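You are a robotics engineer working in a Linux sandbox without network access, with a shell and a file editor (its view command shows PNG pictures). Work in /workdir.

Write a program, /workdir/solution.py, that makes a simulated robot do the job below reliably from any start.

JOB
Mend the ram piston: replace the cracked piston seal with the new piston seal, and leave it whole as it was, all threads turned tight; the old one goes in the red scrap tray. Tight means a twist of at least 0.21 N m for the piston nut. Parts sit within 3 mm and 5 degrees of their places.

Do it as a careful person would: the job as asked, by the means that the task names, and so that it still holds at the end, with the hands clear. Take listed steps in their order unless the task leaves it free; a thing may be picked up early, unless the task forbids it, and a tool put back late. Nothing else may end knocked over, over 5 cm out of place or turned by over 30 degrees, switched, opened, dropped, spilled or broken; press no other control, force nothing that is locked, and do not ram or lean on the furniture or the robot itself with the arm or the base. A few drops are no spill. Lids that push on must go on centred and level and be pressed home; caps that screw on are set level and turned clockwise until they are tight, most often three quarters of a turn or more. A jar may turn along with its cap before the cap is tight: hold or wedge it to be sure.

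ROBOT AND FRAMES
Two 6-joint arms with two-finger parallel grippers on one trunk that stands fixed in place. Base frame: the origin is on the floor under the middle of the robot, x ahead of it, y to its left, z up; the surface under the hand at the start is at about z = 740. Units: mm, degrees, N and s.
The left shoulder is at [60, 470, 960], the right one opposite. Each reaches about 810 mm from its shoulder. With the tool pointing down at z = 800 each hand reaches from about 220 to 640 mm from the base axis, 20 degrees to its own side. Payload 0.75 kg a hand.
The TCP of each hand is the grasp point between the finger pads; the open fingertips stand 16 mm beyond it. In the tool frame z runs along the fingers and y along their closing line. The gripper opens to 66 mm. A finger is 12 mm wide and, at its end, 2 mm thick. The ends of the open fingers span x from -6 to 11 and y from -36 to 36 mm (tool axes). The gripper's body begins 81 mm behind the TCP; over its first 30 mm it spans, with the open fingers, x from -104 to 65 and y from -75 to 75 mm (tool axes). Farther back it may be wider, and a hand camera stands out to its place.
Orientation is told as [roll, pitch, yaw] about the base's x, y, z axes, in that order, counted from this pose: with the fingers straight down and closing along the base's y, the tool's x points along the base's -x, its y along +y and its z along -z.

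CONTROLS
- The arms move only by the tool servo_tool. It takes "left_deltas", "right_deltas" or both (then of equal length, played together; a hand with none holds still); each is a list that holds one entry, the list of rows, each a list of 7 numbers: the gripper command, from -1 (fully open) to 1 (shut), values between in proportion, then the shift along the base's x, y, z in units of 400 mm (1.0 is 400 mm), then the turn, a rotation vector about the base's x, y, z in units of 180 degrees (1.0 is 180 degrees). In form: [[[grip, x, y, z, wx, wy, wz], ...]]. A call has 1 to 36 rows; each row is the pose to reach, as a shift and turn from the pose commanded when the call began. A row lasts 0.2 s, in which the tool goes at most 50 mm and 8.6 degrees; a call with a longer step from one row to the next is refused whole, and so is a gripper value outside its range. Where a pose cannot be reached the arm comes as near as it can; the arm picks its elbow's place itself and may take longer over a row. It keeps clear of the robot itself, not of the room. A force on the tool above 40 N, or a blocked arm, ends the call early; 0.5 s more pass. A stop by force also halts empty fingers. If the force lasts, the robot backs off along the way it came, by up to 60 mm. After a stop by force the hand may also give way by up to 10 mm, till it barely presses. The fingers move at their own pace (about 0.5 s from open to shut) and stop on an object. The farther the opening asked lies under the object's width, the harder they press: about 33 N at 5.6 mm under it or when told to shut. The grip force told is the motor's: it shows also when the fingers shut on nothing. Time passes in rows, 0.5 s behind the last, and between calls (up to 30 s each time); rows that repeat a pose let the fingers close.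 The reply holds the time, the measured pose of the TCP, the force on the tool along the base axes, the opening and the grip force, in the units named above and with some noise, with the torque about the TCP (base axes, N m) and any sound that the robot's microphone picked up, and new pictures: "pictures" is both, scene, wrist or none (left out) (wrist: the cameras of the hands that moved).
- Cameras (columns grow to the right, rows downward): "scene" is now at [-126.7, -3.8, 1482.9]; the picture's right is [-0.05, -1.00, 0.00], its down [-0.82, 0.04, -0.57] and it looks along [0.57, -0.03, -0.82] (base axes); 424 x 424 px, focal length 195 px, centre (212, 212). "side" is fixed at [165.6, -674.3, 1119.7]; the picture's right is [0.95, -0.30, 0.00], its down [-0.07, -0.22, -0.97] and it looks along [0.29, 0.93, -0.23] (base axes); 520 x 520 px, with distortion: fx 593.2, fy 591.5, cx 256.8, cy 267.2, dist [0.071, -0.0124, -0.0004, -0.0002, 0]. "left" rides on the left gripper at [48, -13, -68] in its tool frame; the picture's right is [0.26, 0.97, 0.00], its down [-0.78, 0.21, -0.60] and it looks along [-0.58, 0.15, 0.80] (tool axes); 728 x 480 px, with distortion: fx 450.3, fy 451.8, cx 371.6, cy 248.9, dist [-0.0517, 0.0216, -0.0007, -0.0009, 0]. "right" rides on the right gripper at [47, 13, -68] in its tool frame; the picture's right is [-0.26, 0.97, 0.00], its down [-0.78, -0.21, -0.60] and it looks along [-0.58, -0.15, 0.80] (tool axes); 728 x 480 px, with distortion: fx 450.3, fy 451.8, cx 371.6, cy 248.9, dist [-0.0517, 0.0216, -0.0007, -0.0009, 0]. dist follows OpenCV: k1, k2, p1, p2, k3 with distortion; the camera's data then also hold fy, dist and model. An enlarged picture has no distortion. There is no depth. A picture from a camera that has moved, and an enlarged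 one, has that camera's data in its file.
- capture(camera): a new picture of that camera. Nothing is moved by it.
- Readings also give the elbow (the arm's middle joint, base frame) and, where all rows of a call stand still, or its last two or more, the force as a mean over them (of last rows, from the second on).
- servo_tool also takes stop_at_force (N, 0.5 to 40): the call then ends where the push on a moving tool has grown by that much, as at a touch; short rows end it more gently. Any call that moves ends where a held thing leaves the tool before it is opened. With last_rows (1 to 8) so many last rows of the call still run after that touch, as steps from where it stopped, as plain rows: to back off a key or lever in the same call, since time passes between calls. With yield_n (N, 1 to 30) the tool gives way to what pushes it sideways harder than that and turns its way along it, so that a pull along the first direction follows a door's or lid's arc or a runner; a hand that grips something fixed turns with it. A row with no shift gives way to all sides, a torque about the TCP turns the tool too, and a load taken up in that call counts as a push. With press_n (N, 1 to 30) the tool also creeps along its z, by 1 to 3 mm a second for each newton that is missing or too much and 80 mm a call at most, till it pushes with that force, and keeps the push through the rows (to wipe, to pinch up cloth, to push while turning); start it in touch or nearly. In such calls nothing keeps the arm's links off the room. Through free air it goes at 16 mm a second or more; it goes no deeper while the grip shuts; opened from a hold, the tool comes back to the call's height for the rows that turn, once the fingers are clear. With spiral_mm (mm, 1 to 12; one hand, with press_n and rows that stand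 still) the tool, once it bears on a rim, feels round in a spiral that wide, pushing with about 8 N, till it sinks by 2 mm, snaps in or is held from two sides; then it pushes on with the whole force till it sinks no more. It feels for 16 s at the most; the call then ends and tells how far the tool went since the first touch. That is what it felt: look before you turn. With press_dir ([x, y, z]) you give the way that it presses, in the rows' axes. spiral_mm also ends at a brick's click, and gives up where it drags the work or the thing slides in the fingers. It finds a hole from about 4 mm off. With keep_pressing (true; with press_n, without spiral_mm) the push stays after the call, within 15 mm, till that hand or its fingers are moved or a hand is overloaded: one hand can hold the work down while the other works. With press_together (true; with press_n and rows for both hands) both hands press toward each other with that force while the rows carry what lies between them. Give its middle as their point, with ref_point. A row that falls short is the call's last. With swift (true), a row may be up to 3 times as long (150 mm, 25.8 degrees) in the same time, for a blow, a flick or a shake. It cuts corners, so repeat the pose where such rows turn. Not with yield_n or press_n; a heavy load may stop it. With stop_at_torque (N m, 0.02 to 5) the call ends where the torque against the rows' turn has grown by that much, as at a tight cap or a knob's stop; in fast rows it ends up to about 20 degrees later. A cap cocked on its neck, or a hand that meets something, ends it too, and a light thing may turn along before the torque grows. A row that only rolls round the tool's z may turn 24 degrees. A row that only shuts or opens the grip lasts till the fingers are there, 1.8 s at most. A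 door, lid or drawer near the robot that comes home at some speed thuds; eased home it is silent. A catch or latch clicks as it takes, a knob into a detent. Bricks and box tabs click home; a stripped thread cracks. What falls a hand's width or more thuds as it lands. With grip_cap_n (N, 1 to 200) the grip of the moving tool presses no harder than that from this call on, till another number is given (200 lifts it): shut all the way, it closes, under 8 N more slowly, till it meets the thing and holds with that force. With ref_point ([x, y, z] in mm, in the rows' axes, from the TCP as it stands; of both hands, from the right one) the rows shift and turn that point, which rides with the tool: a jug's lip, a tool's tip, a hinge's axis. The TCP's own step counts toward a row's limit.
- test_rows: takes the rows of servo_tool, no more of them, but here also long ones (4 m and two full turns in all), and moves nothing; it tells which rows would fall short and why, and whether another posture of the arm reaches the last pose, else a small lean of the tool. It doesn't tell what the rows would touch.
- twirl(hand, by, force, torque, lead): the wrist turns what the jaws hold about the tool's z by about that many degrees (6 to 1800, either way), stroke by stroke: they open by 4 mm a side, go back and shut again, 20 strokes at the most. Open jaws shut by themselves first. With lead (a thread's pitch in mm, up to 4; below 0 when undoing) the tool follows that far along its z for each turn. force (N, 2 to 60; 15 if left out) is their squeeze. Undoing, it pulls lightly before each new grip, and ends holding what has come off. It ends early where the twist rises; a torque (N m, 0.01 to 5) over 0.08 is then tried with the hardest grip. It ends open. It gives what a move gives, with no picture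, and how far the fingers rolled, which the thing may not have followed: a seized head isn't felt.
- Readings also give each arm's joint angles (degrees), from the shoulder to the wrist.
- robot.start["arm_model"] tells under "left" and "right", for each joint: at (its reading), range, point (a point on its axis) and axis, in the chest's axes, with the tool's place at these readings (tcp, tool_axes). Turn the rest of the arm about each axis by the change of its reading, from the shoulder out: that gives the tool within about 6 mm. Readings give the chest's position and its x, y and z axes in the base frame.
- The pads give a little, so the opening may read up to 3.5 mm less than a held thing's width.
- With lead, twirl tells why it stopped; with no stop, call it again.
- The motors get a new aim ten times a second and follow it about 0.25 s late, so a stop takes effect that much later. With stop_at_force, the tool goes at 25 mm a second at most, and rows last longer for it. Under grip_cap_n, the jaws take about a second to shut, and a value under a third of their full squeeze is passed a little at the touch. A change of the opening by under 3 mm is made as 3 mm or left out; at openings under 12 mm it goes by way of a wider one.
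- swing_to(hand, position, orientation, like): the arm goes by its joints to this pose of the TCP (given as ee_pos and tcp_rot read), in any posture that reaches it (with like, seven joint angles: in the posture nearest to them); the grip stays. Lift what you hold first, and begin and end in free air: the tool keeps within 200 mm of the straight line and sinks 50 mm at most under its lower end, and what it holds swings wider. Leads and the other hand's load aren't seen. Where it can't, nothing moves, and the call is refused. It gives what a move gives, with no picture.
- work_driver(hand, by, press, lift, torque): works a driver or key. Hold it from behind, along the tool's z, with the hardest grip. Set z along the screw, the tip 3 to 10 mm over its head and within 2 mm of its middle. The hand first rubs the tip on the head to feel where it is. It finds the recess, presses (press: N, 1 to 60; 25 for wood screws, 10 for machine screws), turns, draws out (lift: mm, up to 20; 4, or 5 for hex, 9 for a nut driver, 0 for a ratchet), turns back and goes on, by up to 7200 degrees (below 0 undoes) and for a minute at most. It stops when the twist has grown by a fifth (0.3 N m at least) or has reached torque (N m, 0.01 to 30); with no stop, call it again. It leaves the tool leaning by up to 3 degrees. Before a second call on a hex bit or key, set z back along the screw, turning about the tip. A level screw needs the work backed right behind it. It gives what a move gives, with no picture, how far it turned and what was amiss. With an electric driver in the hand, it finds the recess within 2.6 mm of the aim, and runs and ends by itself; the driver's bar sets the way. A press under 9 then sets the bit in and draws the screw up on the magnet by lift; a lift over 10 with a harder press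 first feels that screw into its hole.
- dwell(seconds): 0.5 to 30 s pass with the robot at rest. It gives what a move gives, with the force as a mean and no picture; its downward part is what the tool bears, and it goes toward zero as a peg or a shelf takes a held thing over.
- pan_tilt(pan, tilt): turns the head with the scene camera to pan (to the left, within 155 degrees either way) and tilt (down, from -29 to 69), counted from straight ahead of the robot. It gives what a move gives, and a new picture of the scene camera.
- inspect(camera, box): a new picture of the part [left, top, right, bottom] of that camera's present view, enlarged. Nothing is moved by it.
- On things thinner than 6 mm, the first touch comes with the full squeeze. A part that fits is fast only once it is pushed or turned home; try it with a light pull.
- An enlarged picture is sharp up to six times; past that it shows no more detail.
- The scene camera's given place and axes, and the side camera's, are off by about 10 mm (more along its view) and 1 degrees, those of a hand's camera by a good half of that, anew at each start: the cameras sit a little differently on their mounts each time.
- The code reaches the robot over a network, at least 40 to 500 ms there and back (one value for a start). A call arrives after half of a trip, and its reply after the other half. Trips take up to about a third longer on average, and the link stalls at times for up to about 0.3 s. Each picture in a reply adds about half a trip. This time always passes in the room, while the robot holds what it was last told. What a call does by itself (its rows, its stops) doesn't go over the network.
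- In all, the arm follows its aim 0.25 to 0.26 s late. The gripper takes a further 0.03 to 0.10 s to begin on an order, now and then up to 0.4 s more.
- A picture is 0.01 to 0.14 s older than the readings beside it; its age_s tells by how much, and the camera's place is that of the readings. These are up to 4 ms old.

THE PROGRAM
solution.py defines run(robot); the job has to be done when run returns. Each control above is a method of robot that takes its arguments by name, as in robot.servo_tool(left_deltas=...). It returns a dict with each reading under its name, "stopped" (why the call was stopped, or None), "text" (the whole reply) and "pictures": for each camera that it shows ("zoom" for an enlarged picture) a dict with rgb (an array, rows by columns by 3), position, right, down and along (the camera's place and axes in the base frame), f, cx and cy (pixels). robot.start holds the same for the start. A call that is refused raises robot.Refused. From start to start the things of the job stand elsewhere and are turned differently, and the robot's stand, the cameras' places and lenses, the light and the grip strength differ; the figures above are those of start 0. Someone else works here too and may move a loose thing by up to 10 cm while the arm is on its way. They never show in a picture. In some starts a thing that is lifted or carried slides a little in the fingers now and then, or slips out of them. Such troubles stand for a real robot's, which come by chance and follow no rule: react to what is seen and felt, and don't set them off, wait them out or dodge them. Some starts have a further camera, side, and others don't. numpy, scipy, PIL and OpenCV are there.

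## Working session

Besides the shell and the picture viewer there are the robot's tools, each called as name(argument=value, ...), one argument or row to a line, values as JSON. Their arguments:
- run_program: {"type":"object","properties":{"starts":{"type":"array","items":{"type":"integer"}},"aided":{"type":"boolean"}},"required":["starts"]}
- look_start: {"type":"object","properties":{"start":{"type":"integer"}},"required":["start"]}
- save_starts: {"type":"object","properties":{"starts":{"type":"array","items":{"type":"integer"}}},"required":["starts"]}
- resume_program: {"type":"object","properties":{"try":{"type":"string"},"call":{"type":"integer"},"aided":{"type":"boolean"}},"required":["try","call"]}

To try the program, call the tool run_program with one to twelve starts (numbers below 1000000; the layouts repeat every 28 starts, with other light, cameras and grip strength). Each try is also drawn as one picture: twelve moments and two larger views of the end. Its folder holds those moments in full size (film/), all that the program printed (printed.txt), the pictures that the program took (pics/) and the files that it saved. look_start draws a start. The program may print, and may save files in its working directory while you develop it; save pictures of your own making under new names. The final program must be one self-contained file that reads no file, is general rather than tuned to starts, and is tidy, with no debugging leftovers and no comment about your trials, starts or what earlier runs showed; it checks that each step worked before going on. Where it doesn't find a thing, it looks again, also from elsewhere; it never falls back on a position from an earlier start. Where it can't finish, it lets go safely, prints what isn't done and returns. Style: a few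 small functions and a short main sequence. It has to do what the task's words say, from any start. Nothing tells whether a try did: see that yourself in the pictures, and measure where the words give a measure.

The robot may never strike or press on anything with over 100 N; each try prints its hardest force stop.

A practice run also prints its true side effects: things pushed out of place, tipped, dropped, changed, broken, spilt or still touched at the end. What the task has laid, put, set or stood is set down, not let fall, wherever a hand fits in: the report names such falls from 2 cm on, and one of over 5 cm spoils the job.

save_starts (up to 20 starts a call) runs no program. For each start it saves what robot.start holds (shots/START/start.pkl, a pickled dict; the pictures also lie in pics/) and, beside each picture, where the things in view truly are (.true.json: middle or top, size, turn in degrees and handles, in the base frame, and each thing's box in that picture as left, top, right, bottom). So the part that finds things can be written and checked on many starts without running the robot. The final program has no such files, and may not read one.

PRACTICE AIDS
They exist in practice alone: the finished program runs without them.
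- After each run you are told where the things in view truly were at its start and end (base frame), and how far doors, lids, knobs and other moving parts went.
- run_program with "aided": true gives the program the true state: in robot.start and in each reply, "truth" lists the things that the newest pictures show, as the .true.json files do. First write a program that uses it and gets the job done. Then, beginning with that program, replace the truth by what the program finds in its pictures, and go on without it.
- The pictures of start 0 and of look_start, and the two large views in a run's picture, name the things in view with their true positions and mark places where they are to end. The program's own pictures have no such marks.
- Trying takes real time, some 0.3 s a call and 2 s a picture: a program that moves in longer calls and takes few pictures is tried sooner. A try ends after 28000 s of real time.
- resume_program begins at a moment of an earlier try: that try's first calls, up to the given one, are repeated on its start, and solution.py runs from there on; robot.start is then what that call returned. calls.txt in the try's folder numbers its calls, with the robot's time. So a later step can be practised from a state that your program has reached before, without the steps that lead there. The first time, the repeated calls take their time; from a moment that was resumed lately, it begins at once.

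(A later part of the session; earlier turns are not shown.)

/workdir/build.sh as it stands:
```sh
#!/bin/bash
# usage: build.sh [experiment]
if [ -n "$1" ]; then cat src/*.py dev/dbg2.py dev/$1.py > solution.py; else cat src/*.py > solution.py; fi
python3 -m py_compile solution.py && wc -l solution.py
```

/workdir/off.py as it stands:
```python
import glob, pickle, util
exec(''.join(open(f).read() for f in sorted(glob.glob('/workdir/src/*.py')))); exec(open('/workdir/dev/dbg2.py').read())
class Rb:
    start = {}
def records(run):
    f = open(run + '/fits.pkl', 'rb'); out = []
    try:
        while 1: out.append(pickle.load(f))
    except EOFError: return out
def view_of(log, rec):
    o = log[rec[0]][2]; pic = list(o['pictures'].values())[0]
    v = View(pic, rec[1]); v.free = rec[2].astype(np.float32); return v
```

```bash
cd /workdir && cat src/f_job.py
```

```text
# ---------------------------------------------------------------- handling parts

FOOTPRINT = grid(range(-24, 41, 8), range(-56, 57, 8), [0])


def holds(hand, part):
    return hand.grip > 0.9 and abs(hand.value('width') - part.width) < 4.5


def close_on(hand, part):
    hand.jaws(0)
    if not holds(hand, part):
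        raise Mishap('the jaws missed it')
    part.put_on(hand, part.pose)


def let_go(hand, part, base, width=66):
    hand.relax()
    part.put_on(base, upright(part.pose))
    hand.jaws(width)


def lift_off(bench, hand, part):
    """Draws the held part up till it is clear of the rod."""
    if hand.push(ROD_TOP + 10 - part.height_over(bench.ram), 25, step=24, rock=5) > 5 or not holds(hand, part):
        raise Mishap('it did not come off the rod')


def take(bench, hand, part):
    """Picks a part up from the mat, or draws it off the rod."""
    bench.locate(hand, part)
    on_rod, grip = part.base is bench.ram, bench.grip_at(hand, part)
    if grip is None:
        hand_over(bench, hand.other, part)
        raise Mishap('it was out of reach')
    if on_rod and part is bench.nut:
        unscrew(bench, hand, part)
    else:
        hand.settle(grip, 1.0)
        close_on(hand, part)
    if part.pose[0, 3] < NEAREST_LIFT:
        hand.move(shift(NEAREST_LIFT - part.pose[0, 3], 0, 4) @ hand.pose, 10)
    if on_rod:
        lift_off(bench, hand, part)
    elif hand.push(20, 25, step=24) > 5 or not holds(hand, part):
        raise Mishap('it did not come up')


def recover(bench, hand, part):
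    """After a mishap: keeps a part that is held in free air, else lets go and notes where it has most likely got to."""
    if part.base is not hand:
        return hand.jaws(66)
    post = next((post for post in (bench.piston, bench.ram) if post is not part and post.base is bench.table
                 and norm(post.pose[:2, 3] - part.pose[:2, 3]) < 15), None)
    if holds(hand, part):
        hand.relax()
        if post is None or part.height_over(post) > post.solids[-1][2]:
            return
        hand.push(part.seat - post.seat - part.height_over(post), 8, rock=5)
    let_go(hand, part, post or bench.table)
    part.put_on(part.base, post.pose @ shift(z=part.seat - post.seat) if post else bench.on_mat(part.pose[:3, 3]))


def persist(bench, hand, part, step):
    """Does a step with a part, beginning again after each mishap."""
    for attempt in range(8):
        try:
            if attempt:
                recover(bench, hand, part)
            return step(bench, hand, part)
        except Mishap as mishap:
            print(f'{part.name}: {mishap}; trying again')
    raise Unfinished(f'the {part.name} could not be moved')


def bring(bench, hand, part, deliver):
    """Takes a part and delivers it."""
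    def step(bench, hand, part):
        if part.base is not hand:
            take(bench, hand, part)
        deliver(bench, hand, part)

    persist(bench, hand, part, step)


def set_down(bench, hand, part, wish, places, footprint):
    bench.carry(hand, shift(z=14) @ bench.free_place(hand, wish, at_height(places, bench.floor), footprint))
    hand.push(-30, 7, step=14)
    let_go(hand, part, bench.table)
    part.put_on(bench.table, bench.on_mat(part.pose[:3, 3]) @ spin(heading(part.pose[:3, 0])))


def lay_aside(bench, hand, part):
    """Lays a part on the mat nearby, leaving room for the work with both hands while that is still to come."""
    places = grid(range(290, 501, 10), range(-280, 571, 10))
    if bench.old_seal.base is bench.piston:
        places = places[~in_the_way(places)]
    set_down(bench, hand, part, part.pose[:3, 3], places, FOOTPRINT)


def lay_between_hands(bench, hand, part):
    set_down(bench, hand, part, np.array([310, 0]), grid(range(260, 401, 10), range(-60, 61, 10)), FOOTPRINT)


def hand_over(bench, helper, part):
    """Has the other hand bring a part to where both reach it."""
    if bench.grip_at(helper, part) is not None:
        bench.withdraw(helper.other)
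        bring(bench, helper, part, lay_between_hands)
        bench.withdraw(helper)


def clear_hand(bench, hand):
    """Sets down what the hand still holds, and takes it away from the work."""
    for part in list(hand.load):
        recover(bench, hand, part)
    for part in list(hand.load):
        lay_aside(bench, hand, part)
    hand.jaws(66)
    bench.withdraw(hand)


# ---------------------------------------------------------------- the nut

def grip_nut(bench, hand, nut, way):
    """Takes the nut on the rod by the flats that leave most room to turn it counter-clockwise (way 1) or clockwise."""
    hand.jaws(50)
    room, askew = hand.roll_room(-way), heading(nut.pose[:3, 0]) - heading(hand.pose[:3, 0])
    hand.roll(-way * (room - (room + way * askew) % 60))
    yaw = heading(nut.pose[:3, 0]) + 60 * round((heading(-hand.pose[:3, 0]) - heading(nut.pose[:3, 0])) / 60)
    centre = shift(*bench.ram.pose[:2, 3], nut.pose[2, 3])
    nut.put_on(bench.ram, centre @ spin(yaw))
    hand.settle(centre @ grasp(yaw, 0, nut.tip) @ shift(PAD_MIDDLE), 1.0)
    close_on(hand, nut)


def unscrew(bench, hand, nut):
    """Turns the nut, stroke by stroke, till a light pull lifts it."""
    for _ in range(12):
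        grip_nut(bench, hand, nut, 1)
        hand.roll(hand.roll_room(1) - 6)
        if hand.push(10, 8) < 5:
            return
        let_go(hand, nut, bench.ram, 50)
    raise Unfinished('the piston nut does not come off')


def turn_until(hand, torque, idle):
    """One clockwise stroke, in small steps where the twist rises. Tells whether the twist has reached the torque."""
    slow_steps, width = 0, hand.value('width')
    while hand.roll_room(-1) > 3:
        if slow_steps:
            slow_steps -= 1
            hand.roll(-3)
        elif hand.roll(-min(hand.roll_room(-1), 120), 10, stop_at_torque=0.2):
            slow_steps = 5
        twist_now = hand.value('torque')[2] - idle
        if twist_now > torque or (twist_now > 0.6 * torque and hand.value('width') > width + 0.9):
            return True
        if twist_now > 0.2:
            slow_steps = 3
    return False


def screw_on(bench, hand, nut):
    """Sets the nut on the rod, turns it tight and checks that it has come down on the washer."""
    mount(bench, hand, nut)
    hand.roll(-20)
    idle = hand.value('torque')[2]
    for _ in range(10):
        grip_nut(bench, hand, nut, -1)
        hand.push(-4, 4)
        tight = turn_until(hand, NUT_TORQUE, idle)
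        let_go(hand, nut, bench.ram, 50)
        if tight:
            break
    hand.jaws(66)
    hand.unwind()
    bench.locate(hand, nut)
    if not tight or nut.base is not bench.ram or nut.height_over(bench.ram) > NUT_HOME + 2.5:
        raise Mishap('it has not come down tight')


# ---------------------------------------------------------------- the cracked seal

STANDS = grid(range(300, 341, 10), range(-30, 61, 10))


def in_the_way(places):
    """Which places the two hands need when they work on the standing piston."""
    return (places[..., 0] < 430) & (places[..., 1] < 215)


def stand_between_hands(bench, hand, part):
    set_down(bench, hand, part, np.array([310, 20]), STANDS, FOOTPRINT * [1, 2.3, 1])


def sight_from_side(bench, hand, yaw):
    """Measures the standing piston from the side, where its orange ring gives the line of sight."""
    piston, view = bench.piston, hand.look()
    across = put(shift(*piston.pose[:3, 3]) @ spin(yaw), grid([0], range(-50, 51), range(-36, 37)))
    place, _ = view.search([(ORANGE, put(spin(yaw), band(25, z, 75))) for z in (13.5, 20.5)], across)
    ray = unit(place + [0, 0, 17] - view.pose[:3, 3])
    guesses = [piston.pose] + [frame(piston.pose[:3, :3], place + depth * ray) for depth in (0, 10, -10, 20, -20, 30, -30)]
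    quality, pose = best_fit(view, piston, guesses, [8, 8, 8, 4, 4, 4])
    if quality < 0.4:
        raise Mishap('the piston is not in sight')
    piston.put_on(bench.table, upright(hand.level(pose)))


def reach_in(bench, hand, yaw, lean, part, tip, past):
    """Brings a leaning hand from the side to a part of the standing piston, looking at it on the way."""
    piston = bench.piston

    def target(back):
        lift = part.height_over(piston) + back * 0.35
        return shift(*piston.pose[:3, 3]) @ spin(yaw) @ shift(past - back, 0, lift) @ grasp(0, lean, tip)

    bench.travel(hand, target(80))
    for back in (80, 30, 6):
        hand.settle(target(back), 1.2 + back / 20)
        sight_from_side(bench, hand, yaw)
    hand.settle(target(0), 1.0)


def back_out(hand):
    if tilt_of(hand.pose) > 30:
        hand.move(shift(*-70 * unit(hand.pose[:2, 2]), 30) @ hand.pose, 20)


def holds_foot(hand):
    return abs(hand.value('width') - 48.5) < 3


def draw_seal(bench):
    """The left hand holds the piston down by its foot while the right one rocks the seal off the hub."""
    left, right, piston, seal = bench.left, bench.right, bench.piston, bench.old_seal
    stood, error = piston.pose, left.error
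    try:
        reach_in(bench, left, -90, 45, piston, 3, 0)
        left.jaws(0)
        if not holds_foot(left):
            raise Mishap('the piston is not held')
        left.push(-10, 22, 5)
        piston.put_on(bench.table, stood)
        reach_in(bench, right, 90, 53, seal, 1, 2.5)
        close_on(right, seal)
        rise = piston.solids[-1][2] + 10 - seal.height_over(piston)
        short = right.push(rise, 32, 5, rock=5)
        if not holds_foot(left):
            left.jaws(66)
            right.push(-rise, 8)
            raise Mishap('the piston came up with it')
        if short > 3 or not holds(right, seal):
            raise Mishap('it did not come off')
    except Mishap:
        recover(bench, right, seal)
        raise
    finally:
        back_out(right)
        left.relax()
        left.jaws(66)
        back_out(left)
        left.error = error
        piston.put_on(bench.table, stood)
        bench.withdraw(left)
        right.move(frame(DOWN, right.pose[:3, 3]))


def judge_hub(bench, view, seal):
    """Puts the seal at the height on the hub, or off it, with which the piston matches the view best."""
    piston = bench.piston

    def quality(spot):
        seal.put_on(*spot)
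        return bench.match(view, piston)[0]

    on_hub = [(piston, piston.pose @ shift(z=z - piston.seat)) for z in np.arange(seal.seat, HUB_TOP + 4, 4)]
    seal.put_on(*max(on_hub + [(bench.table, np.eye(4))], key=quality))


def look_for_seal(bench, hand, seal):
    """Looks from above whether the seal is still on the standing piston, and searches the mat if it is not."""
    bench.travel(hand, shift(*bench.piston.pose[:3, 3]) @ frame(DOWN, (-15, 0, 115)))
    judge_hub(bench, hand.look(), seal)
    judge_hub(bench, bench.locate(hand, bench.piston), seal)
    if seal.base is bench.table:
        bench.withdraw(hand)
        bench.find(seal)


def scrap(bench, hand, seal):
    """Gets the cracked seal from wherever it is into the tray."""
    piston, tray = bench.piston, bench.tray
    if seal.base is piston:
        bench.withdraw(hand)
        if piston.base is bench.table:
            look_for_seal(bench, bench.left, seal)
    if seal.base is piston:
        if tilt_of(piston.pose) > ASKEW or norm(STANDS - piston.pose[:2, 3], axis=1).min() > 20:
            bring(bench, bench.left, piston, stand_between_hands)
        draw_seal(bench)
    elif seal.base is not hand:
        if lies_in_tray(bench, hand, seal):
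            return
        take(bench, hand, seal)
    bench.locate(hand, tray)
    hand.settle(shift(z=55) @ bench.on_mat(tray.pose[:3, 3]) @ hand.setting_down(), 2, 20)
    if hand.push(-65, 8, 14) > 30:
        raise Mishap('it has not gone down into the tray')
    let_go(hand, seal, bench.table, 58)
    if not lies_in_tray(bench, hand, seal):
        raise Mishap('it is not in the tray')


def lies_in_tray(bench, hand, seal):
    view = bench.locate(hand, bench.tray)
    places = put(bench.tray.pose, grid(range(-40, 41, 2), range(-54, 55, 2), [4]))
    place, score = view.search([seal.marks[0], (RED, np.r_[circle(10, 0), circle(36, 0)])], places)
    if score > 0.4:
        seal.put_on(bench.tray, shift(*place))
    return score > 0.4


# ---------------------------------------------------------------- building the piston up

def take_aim(bench, hand, part):
    """Measures the held part and the ram under it in one picture. Tells whether the part sits straight in the hand."""
    ram = bench.ram
    bench.carry(hand, hand.holding_at(ram.pose @ shift(z=ROD_TOP + 18)))
    view = hand.look()
    pose = bench.recognise(view, part)
    if pose is None:
        return False
    part.put_on(hand, pose)
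    view.cover(put(pose, corners(part.shape())))
    quality, pose = best_fit(view, ram, [ram.pose], [6, 6, 4, 2, 2, 2])
    if quality > 0.5:
        ram.put_on(bench.table, upright(hand.level(pose)))
    return tilt_of(part.place) < ASKEW


def thread(bench, hand, part):
    """Feels the held part's bore onto the rod or the hub and pushes it down. Only the seal takes some force."""
    ram, is_seal = bench.ram, part is bench.new_seal
    hand.feel_in(hand.holding_at(ram.pose @ shift(z=part.entry)), 4)
    if is_seal or part.height_over(ram) < part.entry - 2.5:
        hand.push(part.seat - 3 - part.height_over(ram), 22 if is_seal else 14, rock=5)
    if part.height_over(ram) > min(part.entry - 2.5, part.seat + (20 if is_seal else 5)):
        hand.relax()
        lift_off(bench, hand, part)
        raise Mishap('it did not slide down')


def press_home(bench, hand, seal):
    """Presses the seal down the hub with both fingertips on its face."""
    top = shift(*bench.ram.pose[:2, 3], seal.pose[2, 3] + 12)
    hand.settle(top @ grasp(0, 0, 8), 1.0)
    hand.jaws(40)
    hand.push(seal.seat - 14 - seal.height_over(bench.ram), 30)
    hand.relax()
    hand.move(shift(z=12) @ hand.pose, 12)
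    hand.jaws(66)


def mount(bench, hand, part):
    """Puts the held part on the rod, pushes it to its seat and checks that it sits there."""
    ram = bench.ram
    if tilt_of(part.place) > ASKEW or not take_aim(bench, hand, part):
        lay_aside(bench, hand, part)
        raise Mishap('it sat askew in the fingers')
    thread(bench, hand, part)
    let_go(hand, part, ram)
    bench.locate(hand, part)
    for attempt in range(3 * (part is bench.new_seal)):
        if part.base is ram and tilt_of(part.pose) < ASKEW and (attempt == 0 or part.height_over(ram) > part.seat + 1.5):
            press_home(bench, hand, part)
            bench.locate(hand, part)
    if part.base is not ram or part.height_over(ram) > part.seat + 4.5 or tilt_of(part.pose) > ASKEW:
        raise Mishap('it has not reached its seat')
    part.put_on(ram, ram.pose @ shift(z=part.seat) @ spin(heading(part.place[:3, 0])))


# ---------------------------------------------------------------- the job

def find_ram(bench):
    """Finds the ram from afar and makes sure of it from above. Returns where it was first seen."""
    left, ram = bench.left, bench.ram
    for place in bench.sightings(ram, 0.3):
        left.settle(shift(*place) @ frame(DOWN, (-80, 0, 260)), 3, 36)
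        left.find_mount()
        pose = bench.recognise(left.look(), ram)
        if pose is not None:
            ram.put_on(bench.table, upright(left.level(pose)))
            return place
    raise Unfinished('the ram was not found')


def survey(bench):
    """Finds the ram, the tray and the new seal, and sets the cameras and the left hand's tilt right on the ram."""
    left, ram = bench.left, bench.ram
    bench.withdraw(bench.right)
    bench.right.find_mount()
    first_seen = find_ram(bench)
    for x, z in ((-50, 240), (-30, 225), (0, 215)):
        left.settle(shift(*ram.pose[:3, 3]) @ frame(DOWN, (x, 0, z)), 3, 36)
        ram.put_on(bench.table, upright(left.level(best_fit(left.look(), ram, [ram.pose], [9, 9, 9, 4, 4, 4])[1])))
    bench.floor, bench.head_error = ram.pose[2, 3], shift(*(ram.pose[:3, 3] - first_seen))
    for thing in (bench.tray, bench.new_seal):
        bench.find(thing)


def take_apart(bench):
    if in_the_way(bench.new_seal.pose[:3, 3]):
        bring(bench, bench.left, bench.new_seal, lay_aside)
    for part in reversed(bench.stack):
        bring(bench, bench.left, part, lay_aside)


def scrap_old_seal(bench):
    try:
        persist(bench, bench.right, bench.old_seal, scrap)
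    except Unfinished as trouble:
        if bench.old_seal.base is bench.piston:
            raise
        print(f'Not done: the cracked seal is not seen in the tray ({trouble}).')
    clear_hand(bench, bench.right)


def build_up(bench):
    for part in [bench.piston, bench.new_seal, *bench.stack[:-1]]:
        bring(bench, bench.left, part, mount)


def tighten_nut(bench):
    bring(bench, bench.left, bench.nut, screw_on)


def clear_hands(bench):
    for hand in (bench.right, bench.left):
        try:
            clear_hand(bench, hand)
        except (Mishap, Unfinished) as trouble:
            print(f'The {hand.name} hand is not clear: {trouble}')


def run(robot):
    bench = Bench(robot)
    steps = [survey, take_apart, scrap_old_seal, build_up, tighten_nut]
    try:
        while steps:
            steps[0](bench)
            steps.pop(0)
    except (Mishap, Unfinished, robot.Refused) as trouble:
        print(f'Stopped: {trouble}. Not done:', ', '.join(step.__name__.replace('_', ' ') for step in steps))
    clear_hands(bench)
```

```bash
cd /workdir && cat t_reg.py | head -60; ./build.sh full; (timeout 500 python3 t_reg.py runs/036_start212 runs/036_start217 runs/036_start223 2>&1 | tail -30)
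```

```text
exec(open('/workdir/off.py').read())
import sys, io, contextlib, time
def bench_at(run, n, log):
    ks = [k for k in sorted(glob.glob(run + '/k0*.pkl')) if int(k[-8:-4]) < n]
    if not ks: return None
    return thaw(Rb, ks[-1], 0)
def things(b): return {t.name: t for t in list(vars(b).values()) + b.stack if isinstance(t, Thing)}
if __name__ == '__main__':
  for run in sys.argv[1:]:
    log = util.load(run); seen = set(); cnt = 0; dq = []
    for rec in records(run):
        n, vp, free, name, base, believed, pose, q = rec
        if (n, name) in seen or name == 'ram' or abs(vp[2, 2]) < 0.5: continue
        seen.add((n, name))
        b = bench_at(run, n, log)
        if b is None: continue
        T = things(b); th = T[name]
        if base == 'ram' or base == 'left':
            pass
        th.put_on(T[base], believed)
        view = view_of(log, rec)
        t0 = time.time()
        with contextlib.redirect_stdout(io.StringIO()): q2, p2 = b.match(view, th)
        d = difference(pose, p2); cnt += 1; dq.append(q2 - q)
        if norm(d[:3]) > 1.0 or abs(q2 - q) > 0.08: print(run[-8:], n, name, base, 'q %.2f -> %.2f' % (q, q2), d[:3], 'tilt %.1f -> %.1f' % (tilt_of(pose), tilt_of(p2)), '%.1fs' % (time.time() - t0))
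    print(run, cnt, 'mean dq %.3f' % np.mean(dq))
1491 solution.py
runs/036_start212 32 mean dq -0.001
start217 488 new seal ram q 0.93 -> 0.81 [-0.2  0.1  0.2] tilt 0.8 -> 1.1 0.0s
start217 649 thrust washer ram q 0.78 -> 0.91 [-0.3 -0.1  0.5] tilt 1.8 -> 0.3 0.0s
runs/036_start217 33 mean dq -0.004
start223 434 new seal ram q 0.77 -> 0.89 [ 0.2  0.1 -0.2] tilt 0.7 -> 0.0 0.0s
start223 575 end plate ram q 0.81 -> 0.90 [ 0.2  0.1 -0.4] tilt 1.3 -> 0.9 0.0s
runs/036_start223 31 mean dq 0.006
```

```bash
cd /workdir && ./build.sh && cp -r src src_037 && cp solution.py solution_037.py && grep -n "open(\|pickle\|imwrite\|truth" solution.py; python3 -m pyflakes solution.py 2>/dev/null
```

```text
1395 solution.py
```

run_program(
  starts=[224,225,226,227,228,229,230,231,232,233,234,235],
)

```text
start 224: the program ran to its end; ended at 1205 s after 708 calls; force stops 0; side effects: none; picture: runs/037_start224/film.png
truly, at the start (base frame, mm): piston body middle [460.0, 180.0, 854.0], turned -90.0 degrees; guide ring middle [460.0, 180.0, 842.0], turned -90.0 degrees; back-up ring middle [460.0, 180.0, 850.0], turned -90.0 degrees; new piston seal middle [544.0, 334.0, 746.0], turned -79.0 degrees; back-up ring middle [460.0, 180.0, 869.0], turned -90.0 degrees; guide ring middle [460.0, 180.0, 878.0], turned -90.0 degrees; piston end plate middle [460.0, 180.0, 888.0], turned -90.0 degrees; thrust washer middle [460.0, 180.0, 898.0], turned -90.0 degrees; piston nut middle [460.0, 180.0, 909.0], turned -90.0 degrees; cracked piston seal middle [460.0, 180.0, 860.0], turned -90.0 degrees; scrap top [460.0, -105.0, 744.0], turned -90.0 degrees; red scrap tray middle [460.0, -105.0, 757.0], turned -90.0 degrees; leaflet middle [723.0, 238.0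, 873.0], turned -89.0 degrees
truly, at the end (base frame, mm): piston body middle [460.0, 180.0, 854.0], turned -99.0 degrees; guide ring middle [460.0, 180.0, 842.0], turned -95.0 degrees; back-up ring middle [460.0, 180.0, 850.0], turned -91.0 degrees; new piston seal middle [460.0, 180.0, 860.0], turned -76.0 degrees; back-up ring middle [460.0, 180.0, 869.0], turned -91.0 degrees; guide ring middle [460.0, 180.0, 878.0], turned -90.0 degrees; piston end plate middle [460.0, 180.0, 888.0], turned -92.0 degrees; thrust washer middle [460.0, 180.0, 898.0], turned -91.0 degrees; piston nut middle [460.0, 180.0, 909.0], turned -161.0 degrees; cracked piston seal middle [472.0, -116.0, 750.0], turned -180.0 degrees; scrap top [460.0, -105.0, 744.0], turned -90.0 degrees; red scrap tray middle [460.0, -105.0, 757.0], turned -90.0 degrees; leaflet middle [723.0, 238.0, 873.0], turned -89.0 degrees
new seal: it sat askew in the fingers; trying again

start 225: the program ran to its end; ended at 1166 s after 678 calls; force stops 1, the hardest at 50 N; side effects: none; picture: runs/037_start225/film.png
truly, at the start (base frame, mm): piston body middle [460.0, 280.0, 854.0], turned -90.0 degrees; guide ring middle [460.0, 280.0, 842.0], turned -90.0 degrees; back-up ring middle [460.0, 280.0, 850.0], turned -90.0 degrees; new piston seal middle [420.0, 549.0, 746.0], turned -23.0 degrees; back-up ring middle [460.0, 280.0, 869.0], turned -90.0 degrees; guide ring middle [460.0, 280.0, 878.0], turned -90.0 degrees; piston end plate middle [460.0, 280.0, 888.0], turned -90.0 degrees; thrust washer middle [460.0, 280.0, 898.0], turned -90.0 degrees; piston nut middle [460.0, 280.0, 909.0], turned -90.0 degrees; cracked piston seal middle [460.0, 280.0, 860.0],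 turned -90.0 degrees; scrap top [460.0, -5.0, 744.0], turned -90.0 degrees
truly, at the end (base frame, mm): piston body middle [460.0, 280.0, 854.0], turned -90.0 degrees; guide ring middle [461.0, 279.0, 842.0], turned -90.0 degrees; back-up ring middle [461.0, 279.0, 850.0], turned -92.0 degrees; new piston seal middle [461.0, 280.0, 860.0], turned -22.0 degrees; back-up ring middle [461.0, 280.0, 869.0], turned -72.0 degrees; guide ring middle [461.0, 280.0, 878.0], turned -90.0 degrees; piston end plate middle [460.0, 280.0, 888.0], turned -90.0 degrees; thrust washer middle [460.0, 279.0, 898.0], turned -89.0 degrees; piston nut middle [460.0, 280.0, 909.0], turned -162.0 degrees; cracked piston seal middle [455.0, 2.0, 750.0], turned 180.0 degrees; scrap top [461.0, -5.0, 744.0], turned -90.0 degrees; leaflet middle [657.0, 317.0, 873.0], turned -78.0 degrees; red scrap tray middle [461.0, -5.0, 757.0], turned -90.0 degrees
back-up ring: stopped in row 1 (left hand): the force on the tool passed its limit at 50 N (the readings are from after the stop); the commanded pose is now the measured one; trying again

start 226: the program ran to its end; ended at 1292 s after 755 calls; force stops 0; side effects: none; picture: runs/037_start226/film.png
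truly, at the start (base frame, mm): piston body middle [460.0, 180.0, 854.0], turned -90.0 degrees; guide ring middle [460.0, 180.0, 842.0], turned -90.0 degrees; back-up ring middle [460.0, 180.0, 850.0], turned -90.0 degrees; new piston seal middle [371.0, 366.0, 746.0], turned 138.0 degrees; back-up ring middle [460.0, 180.0, 869.0], turned -90.0 degrees; guide ring middle [460.0, 180.0, 878.0], turned -90.0 degrees; piston end plate middle [460.0, 180.0, 888.0], turned -90.0 degrees; thrust washer middle [460.0, 180.0, 898.0], turned -90.0 degrees; piston nut middle [460.0, 180.0, 909.0], turned -90.0 degrees; cracked piston seal middle [460.0, 180.0, 860.0], turned -90.0 degrees; scrap top [460.0, -105.0, 744.0], turned -90.0 degrees; red scrap tray middle [460.0, -105.0, 757.0], turned -90.0 degrees
truly, at the end (base frame, mm): piston body middle [460.0, 180.0, 854.0], turned -91.0 degrees; guide ring middle [460.0, 180.0, 842.0], turned -93.0 degrees; back-up ring middle [460.0, 180.0, 850.0], turned -93.0 degrees; new piston seal middle [460.0, 180.0, 860.0], turned 135.0 degrees; back-up ring middle [459.0, 180.0, 869.0], turned -57.0 degrees; guide ring middle [460.0, 180.0, 878.0], turned -90.0 degrees; piston end plate middle [460.0, 180.0, 888.0], turned -90.0 degrees; thrust washer middle [460.0, 180.0, 898.0], turned -91.0 degrees; piston nut middle [460.0, 180.0, 909.0], turned -176.0 degrees; cracked piston seal middle [460.0, -103.0, 750.0], turned 178.0 degrees; scrap top [460.0, -105.0, 744.0], turned -90.0 degrees; red scrap tray middle [460.0, -105.0, 757.0], turned -90.0 degrees; leaflet middle [766.0, 218.0, 873.0], turned -94.0 degrees
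thrust washer: it did not slide down; trying again

start 227: the program ran to its end; ended at 1240 s after 684 calls; force stops 0; side effects: none; picture: runs/037_start227/film.png
truly, at the start (base frame, mm): piston body middle [460.0, 180.0, 854.0], turned -90.0 degrees; guide ring middle [460.0, 180.0, 842.0], turned -90.0 degrees; back-up ring middle [460.0, 180.0, 850.0], turned -90.0 degrees; new piston seal middle [355.0, 244.0, 746.0], turned 83.0 degrees; back-up ring middle [460.0, 180.0, 869.0], turned -90.0 degrees; guide ring middle [460.0, 180.0, 878.0], turned -90.0 degrees; piston end plate middle [460.0, 180.0, 888.0], turned -90.0 degrees; thrust washer middle [460.0, 180.0, 898.0], turned -90.0 degrees; piston nut middle [460.0, 180.0, 909.0], turned -90.0 degrees; cracked piston seal middle [460.0, 180.0, 860.0], turned -90.0 degrees; scrap top [460.0, -105.0, 744.0], turned -90.0 degrees; red scrap tray middle [460.0, -105.0, 757.0], turned -90.0 degrees
truly, at the end (base frame, mm): piston body middle [460.0, 180.0, 854.0], turned -96.0 degrees; guide ring middle [459.0, 179.0, 842.0], turned -96.0 degrees; back-up ring middle [460.0, 180.0, 850.0], turned -98.0 degrees; new piston seal middle [459.0, 179.0, 860.0], turned 80.0 degrees; back-up ring middle [460.0, 180.0, 869.0], turned -91.0 degrees; guide ring middle [459.0, 180.0, 878.0], turned -91.0 degrees; piston end plate middle [460.0, 180.0, 888.0], turned -92.0 degrees; thrust washer middle [460.0, 180.0, 898.0], turned -90.0 degrees; piston nut middle [460.0, 180.0, 909.0], turned -160.0 degrees; cracked piston seal middle [450.0, -107.0, 750.0], turned -180.0 degrees; scrap top [460.0, -105.0, 744.0], turned -90.0 degrees; red scrap tray middle [460.0, -105.0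, 757.0], turned -90.0 degrees; leaflet middle [762.0, 208.0, 873.0], turned -73.0 degrees

start 228: the program ran to its end; ended at 1379 s after 787 calls; force stops 0; side effects: none; picture: runs/037_start228/film.png
truly, at the start (base frame, mm): piston body middle [460.0, 180.0, 854.0], turned -90.0 degrees; guide ring middle [460.0, 180.0, 842.0], turned -90.0 degrees; back-up ring middle [460.0, 180.0, 850.0], turned -90.0 degrees; new piston seal middle [577.0, 110.0, 746.0], turned -44.0 degrees; back-up ring middle [460.0, 180.0, 869.0], turned -90.0 degrees; guide ring middle [460.0, 180.0, 878.0], turned -90.0 degrees; piston end plate middle [460.0, 180.0, 888.0], turned -90.0 degrees; thrust washer middle [460.0, 180.0, 898.0], turned -90.0 degrees; piston nut middle [460.0, 180.0, 909.0], turned -90.0 degrees; cracked piston seal middle [460.0, 180.0, 860.0], turned -90.0 degrees; scrap top [460.0, -105.0, 744.0], turned -90.0 degrees; red scrap tray middle [460.0, -105.0, 757.0], turned -90.0 degrees
truly, at the end (base frame, mm): piston body middle [460.0, 180.0, 854.0], turned -91.0 degrees; guide ring middle [460.0, 179.0, 842.0], turned -91.0 degrees; back-up ring middle [460.0, 179.0, 850.0], turned -90.0 degrees; new piston seal middle [460.0, 180.0, 860.0], turned -13.0 degrees; back-up ring middle [460.0, 180.0, 869.0], turned -91.0 degrees; guide ring middle [459.0, 179.0, 878.0], turned -91.0 degrees; piston end plate middle [460.0, 180.0, 888.0], turned -90.0 degrees; thrust washer middle [460.0, 179.0, 898.0], turned -91.0 degrees; piston nut middle [460.0, 180.0, 909.0], turned -173.0 degrees; cracked piston seal middle [465.0, -109.0, 750.0], turned -180.0 degrees; scrap top [461.0, -105.0, 744.0], turned -90.0 degrees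; red scrap tray middle [461.0, -105.0, 757.0], turned -90.0 degrees; leaflet middle [774.0, 238.0, 873.0], turned -81.0 degrees
new seal: it sat askew in the fingers; trying again
new seal: it sat askew in the fingers; trying again

start 229: the program ran to its end; ended at 1138 s after 711 calls; force stops 0; side effects: none; picture: runs/037_start229/film.png
truly, at the start (base frame, mm): piston body middle [460.0, 280.0, 854.0], turned -90.0 degrees; guide ring middle [460.0, 280.0, 842.0], turned -90.0 degrees; back-up ring middle [460.0, 280.0, 850.0], turned -90.0 degrees; new piston seal middle [533.0, 424.0, 746.0], turned -80.0 degrees; back-up ring middle [460.0, 280.0, 869.0], turned -90.0 degrees; guide ring middle [460.0, 280.0, 878.0], turned -90.0 degrees; piston end plate middle [460.0, 280.0, 888.0], turned -90.0 degrees; thrust washer middle [460.0, 280.0, 898.0], turned -90.0 degrees; piston nut middle [460.0, 280.0, 909.0], turned -90.0 degrees; cracked piston seal middle [460.0, 280.0, 860.0], turned -90.0 degrees; scrap top [460.0, -5.0, 744.0], turned -90.0 degrees
truly, at the end (base frame, mm): piston body middle [460.0, 280.0, 854.0], turned -92.0 degrees; guide ring middle [460.0, 279.0, 842.0], turned -92.0 degrees; back-up ring middle [460.0, 280.0, 850.0], turned -88.0 degrees; new piston seal middle [460.0, 279.0, 860.0], turned -78.0 degrees; back-up ring middle [460.0, 279.0, 869.0], turned -91.0 degrees; guide ring middle [460.0, 280.0, 878.0], turned -84.0 degrees; piston end plate middle [460.0, 280.0, 888.0], turned -95.0 degrees; thrust washer middle [460.0, 280.0, 898.0], turned -89.0 degrees; piston nut middle [460.0, 280.0, 909.0], turned -163.0 degrees; cracked piston seal middle [467.0, -16.0, 750.0], turned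 -176.0 degrees; scrap top [461.0, -5.0, 744.0], turned -90.0 degrees; red scrap tray middle [461.0, -5.0, 757.0], turned -90.0 degrees; leaflet middle [749.0, 329.0, 873.0], turned -104.0 degrees
new seal: stopped in row 4 (left hand): the held thing left the tool; the commanded pose is now the measured one; trying again
thrust washer: stopped in row 6 (left hand): the held thing left the tool; the commanded pose is now the measured one; trying again

start 230: the program ran to its end; ended at 1228 s after 688 calls; force stops 0; side effects: none; picture: runs/037_start230/film.png
truly, at the start (base frame, mm): piston body middle [460.0, 180.0, 854.0], turned -90.0 degrees; guide ring middle [460.0, 180.0, 842.0], turned -90.0 degrees; back-up ring middle [460.0, 180.0, 850.0], turned -90.0 degrees; new piston seal middle [521.0, 319.0, 746.0], turned -73.0 degrees; back-up ring middle [460.0, 180.0, 869.0], turned -90.0 degrees; guide ring middle [460.0, 180.0, 878.0], turned -90.0 degrees; piston end plate middle [460.0, 180.0, 888.0], turned -90.0 degrees; thrust washer middle [460.0, 180.0, 898.0], turned -90.0 degrees; piston nut middle [460.0, 180.0, 909.0], turned -90.0 degrees; cracked piston seal middle [460.0, 180.0, 860.0], turned -90.0 degrees; scrap top [460.0, -105.0, 744.0], turned -90.0 degrees; red scrap tray middle [460.0, -105.0, 757.0], turned -90.0 degrees; leaflet middle [734.0, 306.0, 873.0], turned -84.0 degrees
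truly, at the end (base frame, mm): piston body middle [460.0, 180.0, 854.0], turned -91.0 degrees; guide ring middle [460.0, 179.0, 842.0], turned -92.0 degrees; back-up ring middle [460.0, 179.0, 850.0], turned -92.0 degrees; new piston seal middle [460.0, 180.0, 860.0], turned -72.0 degrees; back-up ring middle [459.0, 180.0, 869.0], turned -93.0 degrees; guide ring middle [460.0, 180.0, 878.0], turned -90.0 degrees; piston end plate middle [460.0, 180.0, 888.0], turned -91.0 degrees; thrust washer middle [460.0, 180.0, 898.0], turned -92.0 degrees; piston nut middle [460.0, 180.0, 909.0], turned -156.0 degrees; cracked piston seal middle [455.0, -115.0, 750.0], turned -177.0 degrees; scrap top [461.0, -105.0, 744.0], turned -90.0 degrees; red scrap tray middle [461.0, -105.0, 757.0], turned -90.0 degrees; leaflet middle [734.0, 306.0, 873.0], turned -84.0 degrees
new seal: it sat askew in the fingers; trying again

start 231: the program ran to its end; ended at 1319 s after 738 calls; force stops 0; side effects: none; picture: runs/037_start231/film.png
truly, at the start (base frame, mm): piston body middle [460.0, 230.0, 854.0], turned -90.0 degrees; guide ring middle [460.0, 230.0, 842.0], turned -90.0 degrees; back-up ring middle [460.0, 230.0, 850.0], turned -90.0 degrees; new piston seal middle [327.0, 173.0, 746.0], turned 61.0 degrees; back-up ring middle [460.0, 230.0, 869.0], turned -90.0 degrees; guide ring middle [460.0, 230.0, 878.0], turned -90.0 degrees; piston end plate middle [460.0, 230.0, 888.0], turned -90.0 degrees; thrust washer middle [460.0, 230.0, 898.0], turned -90.0 degrees; piston nut middle [460.0, 230.0, 909.0], turned -90.0 degrees; cracked piston seal middle [460.0, 230.0, 860.0], turned -90.0 degrees; scrap top [460.0, -55.0, 744.0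], turned -90.0 degrees; red scrap tray middle [460.0, -55.0, 757.0], turned -90.0 degrees
truly, at the end (base frame, mm): piston body middle [460.0, 230.0, 854.0], turned -86.0 degrees; guide ring middle [460.0, 229.0, 842.0], turned -86.0 degrees; back-up ring middle [460.0, 229.0, 850.0], turned -86.0 degrees; new piston seal middle [460.0, 229.0, 860.0], turned 73.0 degrees; back-up ring middle [461.0, 230.0, 869.0], turned -90.0 degrees; guide ring middle [460.0, 229.0, 878.0], turned -90.0 degrees; piston end plate middle [460.0, 230.0, 888.0], turned -90.0 degrees; thrust washer middle [460.0, 230.0, 898.0], turned -87.0 degrees; piston nut middle [460.0, 230.0, 909.0], turned 135.0 degrees; cracked piston seal middle [458.0, -47.0, 750.0], turned -173.0 degrees; scrap top [460.0, -55.0, 744.0], turned -90.0 degrees; red scrap tray middle [460.0, -55.0, 757.0], turned -90.0 degrees; leaflet middle [659.0, 110.0, 873.0], turned -81.0 degrees
piston nut: stopped in row 4 (left hand): the held thing left the tool; the commanded pose is now the measured one; trying again

start 232: the program ran to its end; ended at 1431 s after 764 calls; force stops 0; side effects: none; picture: runs/037_start232/film.png
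truly, at the start (base frame, mm): piston body middle [460.0, 130.0, 854.0], turned -90.0 degrees; guide ring middle [460.0, 130.0, 842.0], turned -90.0 degrees; back-up ring middle [460.0, 130.0, 850.0], turned -90.0 degrees; new piston seal middle [462.0, 336.0, 746.0], turned -12.0 degrees; back-up ring middle [460.0, 130.0, 869.0], turned -90.0 degrees; guide ring middle [460.0, 130.0, 878.0], turned -90.0 degrees; piston end plate middle [460.0, 130.0, 888.0], turned -90.0 degrees; thrust washer middle [460.0, 130.0, 898.0], turned -90.0 degrees; piston nut middle [460.0, 130.0, 909.0], turned -90.0 degrees; cracked piston seal middle [460.0, 130.0, 860.0], turned -90.0 degrees; scrap top [460.0, -155.0, 744.0], turned -90.0 degrees; red scrap tray middle [460.0, -155.0, 757.0], turned -90.0 degrees
truly, at the end (base frame, mm): piston body middle [460.0, 130.0, 854.0], turned -104.0 degrees; guide ring middle [459.0, 130.0, 842.0], turned -108.0 degrees; back-up ring middle [460.0, 130.0, 850.0], turned -102.0 degrees; new piston seal middle [460.0, 130.0, 860.0], turned -12.0 degrees; back-up ring middle [460.0, 130.0, 869.0], turned -95.0 degrees; guide ring middle [460.0, 130.0, 878.0], turned -95.0 degrees; piston end plate middle [460.0, 130.0, 888.0], turned -95.0 degrees; thrust washer middle [459.0, 130.0, 898.0], turned -91.0 degrees; piston nut middle [460.0, 130.0, 909.0], turned -163.0 degrees; cracked piston seal middle [458.0, -161.0, 750.0], turned 175.0 degrees; scrap top [460.0, -155.0, 744.0], turned -90.0 degrees; red scrap tray middle [460.0, -155.0, 757.0], turned -90.0 degrees; leaflet middle [697.0, 124.0, 873.0], turned -104.0 degrees

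start 233: the program ran to its end; ended at 1097 s after 692 calls; force stops 0; side effects: none; picture: runs/037_start233/film.png
truly, at the start (base frame, mm): piston body middle [460.0, 230.0, 854.0], turned -90.0 degrees; guide ring middle [460.0, 230.0, 842.0], turned -90.0 degrees; back-up ring middle [460.0, 230.0, 850.0], turned -90.0 degrees; new piston seal middle [334.0, 351.0, 746.0], turned 20.0 degrees; back-up ring middle [460.0, 230.0, 869.0], turned -90.0 degrees; guide ring middle [460.0, 230.0, 878.0], turned -90.0 degrees; piston end plate middle [460.0, 230.0, 888.0], turned -90.0 degrees; thrust washer middle [460.0, 230.0, 898.0], turned -90.0 degrees; piston nut middle [460.0, 230.0, 909.0], turned -90.0 degrees; cracked piston seal middle [460.0, 230.0, 860.0], turned -90.0 degrees; scrap top [460.0, -55.0, 744.0], turned -90.0 degrees
truly, at the end (base frame, mm): piston body middle [460.0, 230.0, 854.0], turned -95.0 degrees; guide ring middle [460.0, 229.0, 842.0], turned -96.0 degrees; back-up ring middle [460.0, 229.0, 850.0], turned -96.0 degrees; new piston seal middle [460.0, 230.0, 860.0], turned 19.0 degrees; back-up ring middle [460.0, 231.0, 869.0], turned -90.0 degrees; guide ring middle [460.0, 230.0, 878.0], turned -91.0 degrees; piston end plate middle [460.0, 230.0, 888.0], turned -91.0 degrees; thrust washer middle [459.0, 230.0, 898.0], turned -90.0 degrees; piston nut middle [460.0, 230.0, 909.0], turned -161.0 degrees; cracked piston seal middle [465.0, -56.0, 750.0], turned -174.0 degrees; scrap top [462.0, -54.0, 744.0], turned -90.0 degrees; red scrap tray middle [462.0, -54.0, 757.0], turned -90.0 degrees; leaflet middle [733.0, 348.0, 873.0], turned -80.0 degrees
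end plate: it did not slide down; trying again

start 234: the program ran to its end; ended at 1099 s after 684 calls; force stops 0; side effects: none; picture: runs/037_start234/film.png
truly, at the start (base frame, mm): piston body middle [460.0, 180.0, 854.0], turned -90.0 degrees; guide ring middle [460.0, 180.0, 842.0], turned -90.0 degrees; back-up ring middle [460.0, 180.0, 850.0], turned -90.0 degrees; new piston seal middle [495.0, 376.0, 746.0], turned -133.0 degrees; back-up ring middle [460.0, 180.0, 869.0], turned -90.0 degrees; guide ring middle [460.0, 180.0, 878.0], turned -90.0 degrees; piston end plate middle [460.0, 180.0, 888.0], turned -90.0 degrees; thrust washer middle [460.0, 180.0, 898.0], turned -90.0 degrees; piston nut middle [460.0, 180.0, 909.0], turned -90.0 degrees; cracked piston seal middle [460.0, 180.0, 860.0], turned -90.0 degrees; scrap top [460.0, -105.0, 744.0], turned -90.0 degrees; red scrap tray middle [460.0, -105.0, 757.0], turned -90.0 degrees
truly, at the end (base frame, mm): piston body middle [460.0, 180.0, 854.0], turned -94.0 degrees; guide ring middle [460.0, 179.0, 842.0], turned -93.0 degrees; back-up ring middle [460.0, 179.0, 850.0], turned -93.0 degrees; new piston seal middle [460.0, 179.0, 860.0], turned -102.0 degrees; back-up ring middle [460.0, 179.0, 869.0], turned -90.0 degrees; guide ring middle [460.0, 179.0, 878.0], turned -90.0 degrees; piston end plate middle [460.0, 180.0, 888.0], turned -90.0 degrees; thrust washer middle [461.0, 180.0, 898.0], turned -91.0 degrees; piston nut middle [460.0, 180.0, 909.0], turned -172.0 degrees; cracked piston seal middle [454.0, -99.0, 750.0], turned 173.0 degrees; scrap top [460.0, -105.0, 744.0], turned -90.0 degrees; red scrap tray middle [460.0, -105.0,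 757.0], turned -90.0 degrees; leaflet middle [733.0, 108.0, 873.0], turned -74.0 degrees

start 235: the program ran to its end; ended at 1238 s after 734 calls; force stops 0; side effects: none; picture: runs/037_start235/film.png
truly, at the start (base frame, mm): piston body middle [460.0, 180.0, 854.0], turned -90.0 degrees; guide ring middle [460.0, 180.0, 842.0], turned -90.0 degrees; back-up ring middle [460.0, 180.0, 850.0], turned -90.0 degrees; new piston seal middle [541.0, 286.0, 746.0], turned -113.0 degrees; back-up ring middle [460.0, 180.0, 869.0], turned -90.0 degrees; guide ring middle [460.0, 180.0, 878.0], turned -90.0 degrees; piston end plate middle [460.0, 180.0, 888.0], turned -90.0 degrees; thrust washer middle [460.0, 180.0, 898.0], turned -90.0 degrees; piston nut middle [460.0, 180.0, 909.0], turned -90.0 degrees; cracked piston seal middle [460.0, 180.0, 860.0], turned -90.0 degrees; scrap top [460.0, -105.0, 744.0], turned -90.0 degrees; red scrap tray middle [460.0, -105.0, 757.0], turned -90.0 degrees
truly, at the end (base frame, mm): piston body middle [460.0, 180.0, 854.0], turned -84.0 degrees; guide ring middle [461.0, 179.0, 842.0], turned -84.0 degrees; back-up ring middle [461.0, 179.0, 850.0], turned -84.0 degrees; new piston seal middle [461.0, 179.0, 860.0], turned -82.0 degrees; back-up ring middle [460.0, 180.0, 869.0], turned -81.0 degrees; guide ring middle [460.0, 180.0, 878.0], turned -89.0 degrees; piston end plate middle [460.0, 180.0, 888.0], turned -89.0 degrees; thrust washer middle [460.0, 179.0, 898.0], turned -90.0 degrees; piston nut middle [460.0, 180.0, 909.0], turned -180.0 degrees; cracked piston seal middle [457.0, -111.0, 750.0], turned -178.0 degrees; scrap top [461.0, -105.0, 744.0], turned -90.0 degrees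; red scrap tray middle [461.0, -105.0, 757.0], turned -90.0 degrees; leaflet middle [791.0, 244.0, 873.0], turned -76.0 degrees
new seal: it sat askew in the fingers; trying again
```

```bash
cd /workdir && cmp solution.py solution_037.py && ls runs/037_start231 runs/037_start231/film && for s in 225 231; do echo == $s; cat runs/037_start$s/printed.txt; done; tail -45 runs/037_start231/calls.txt | cut -c1-220
```

```text
runs/037_start231:
calls.txt
film
film.png
pics
printed.txt
solution.py

runs/037_start231/film:
00_0s.png
01_49s.png
02_85s.png
03_141s.png
04_226s.png
05_315s.png
06_486s.png
07_632s.png
08_778s.png
09_958s.png
10_1120s.png
11_1319s.png
== 225
back-up ring: stopped in row 1 (left hand): the force on the tool passed its limit at 50 N (the readings are from after the stop); the commanded pose is now the measured one; trying again
== 231
piston nut: stopped in row 4 (left hand): the held thing left the tool; the commanded pose is now the measured one; trying again
694 1231.4 s servo_tool
695 1234.0 s servo_tool
696 1236.6 s servo_tool
697 1238.1 s servo_tool
698 1239.6 s servo_tool
699 1241.2 s servo_tool
700 1242.7 s servo_tool
701 1244.3 s servo_tool
702 1245.8 s servo_tool
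703 1250.0 s servo_tool
704 1253.3 s servo_tool
705 1255.5 s servo_tool
706 1256.9 s servo_tool
707 1258.5 s servo_tool
708 1261.0 s servo_tool
709 1263.5 s servo_tool
710 1265.1 s servo_tool
711 1266.6 s servo_tool
712 1268.2 s servo_tool
713 1269.7 s servo_tool
714 1273.1 s servo_tool
715 1276.5 s servo_tool
716 1278.4 s servo_tool
717 1279.7 s servo_tool
718 1281.3 s servo_tool
719 1283.8 s servo_tool
720 1286.4 s servo_tool
721 1288.0 s servo_tool
722 1289.6 s servo_tool
723 1291.1 s servo_tool
724 1292.7 s servo_tool
725 1296.8 s servo_tool
726 1300.3 s servo_tool
727 1301.3 s servo_tool
728 1302.2 s servo_tool
729 1303.6 s servo_tool
730 1305.1 s servo_tool
731 1306.6 s servo_tool
732 1308.6 s servo_tool
733 1310.3 s servo_tool
734 1312.3 s servo_tool
735 1313.2 s servo_tool
736 1315.1 s servo_tool
737 1317.4 s servo_tool
738 1319.0 s servo_tool
```

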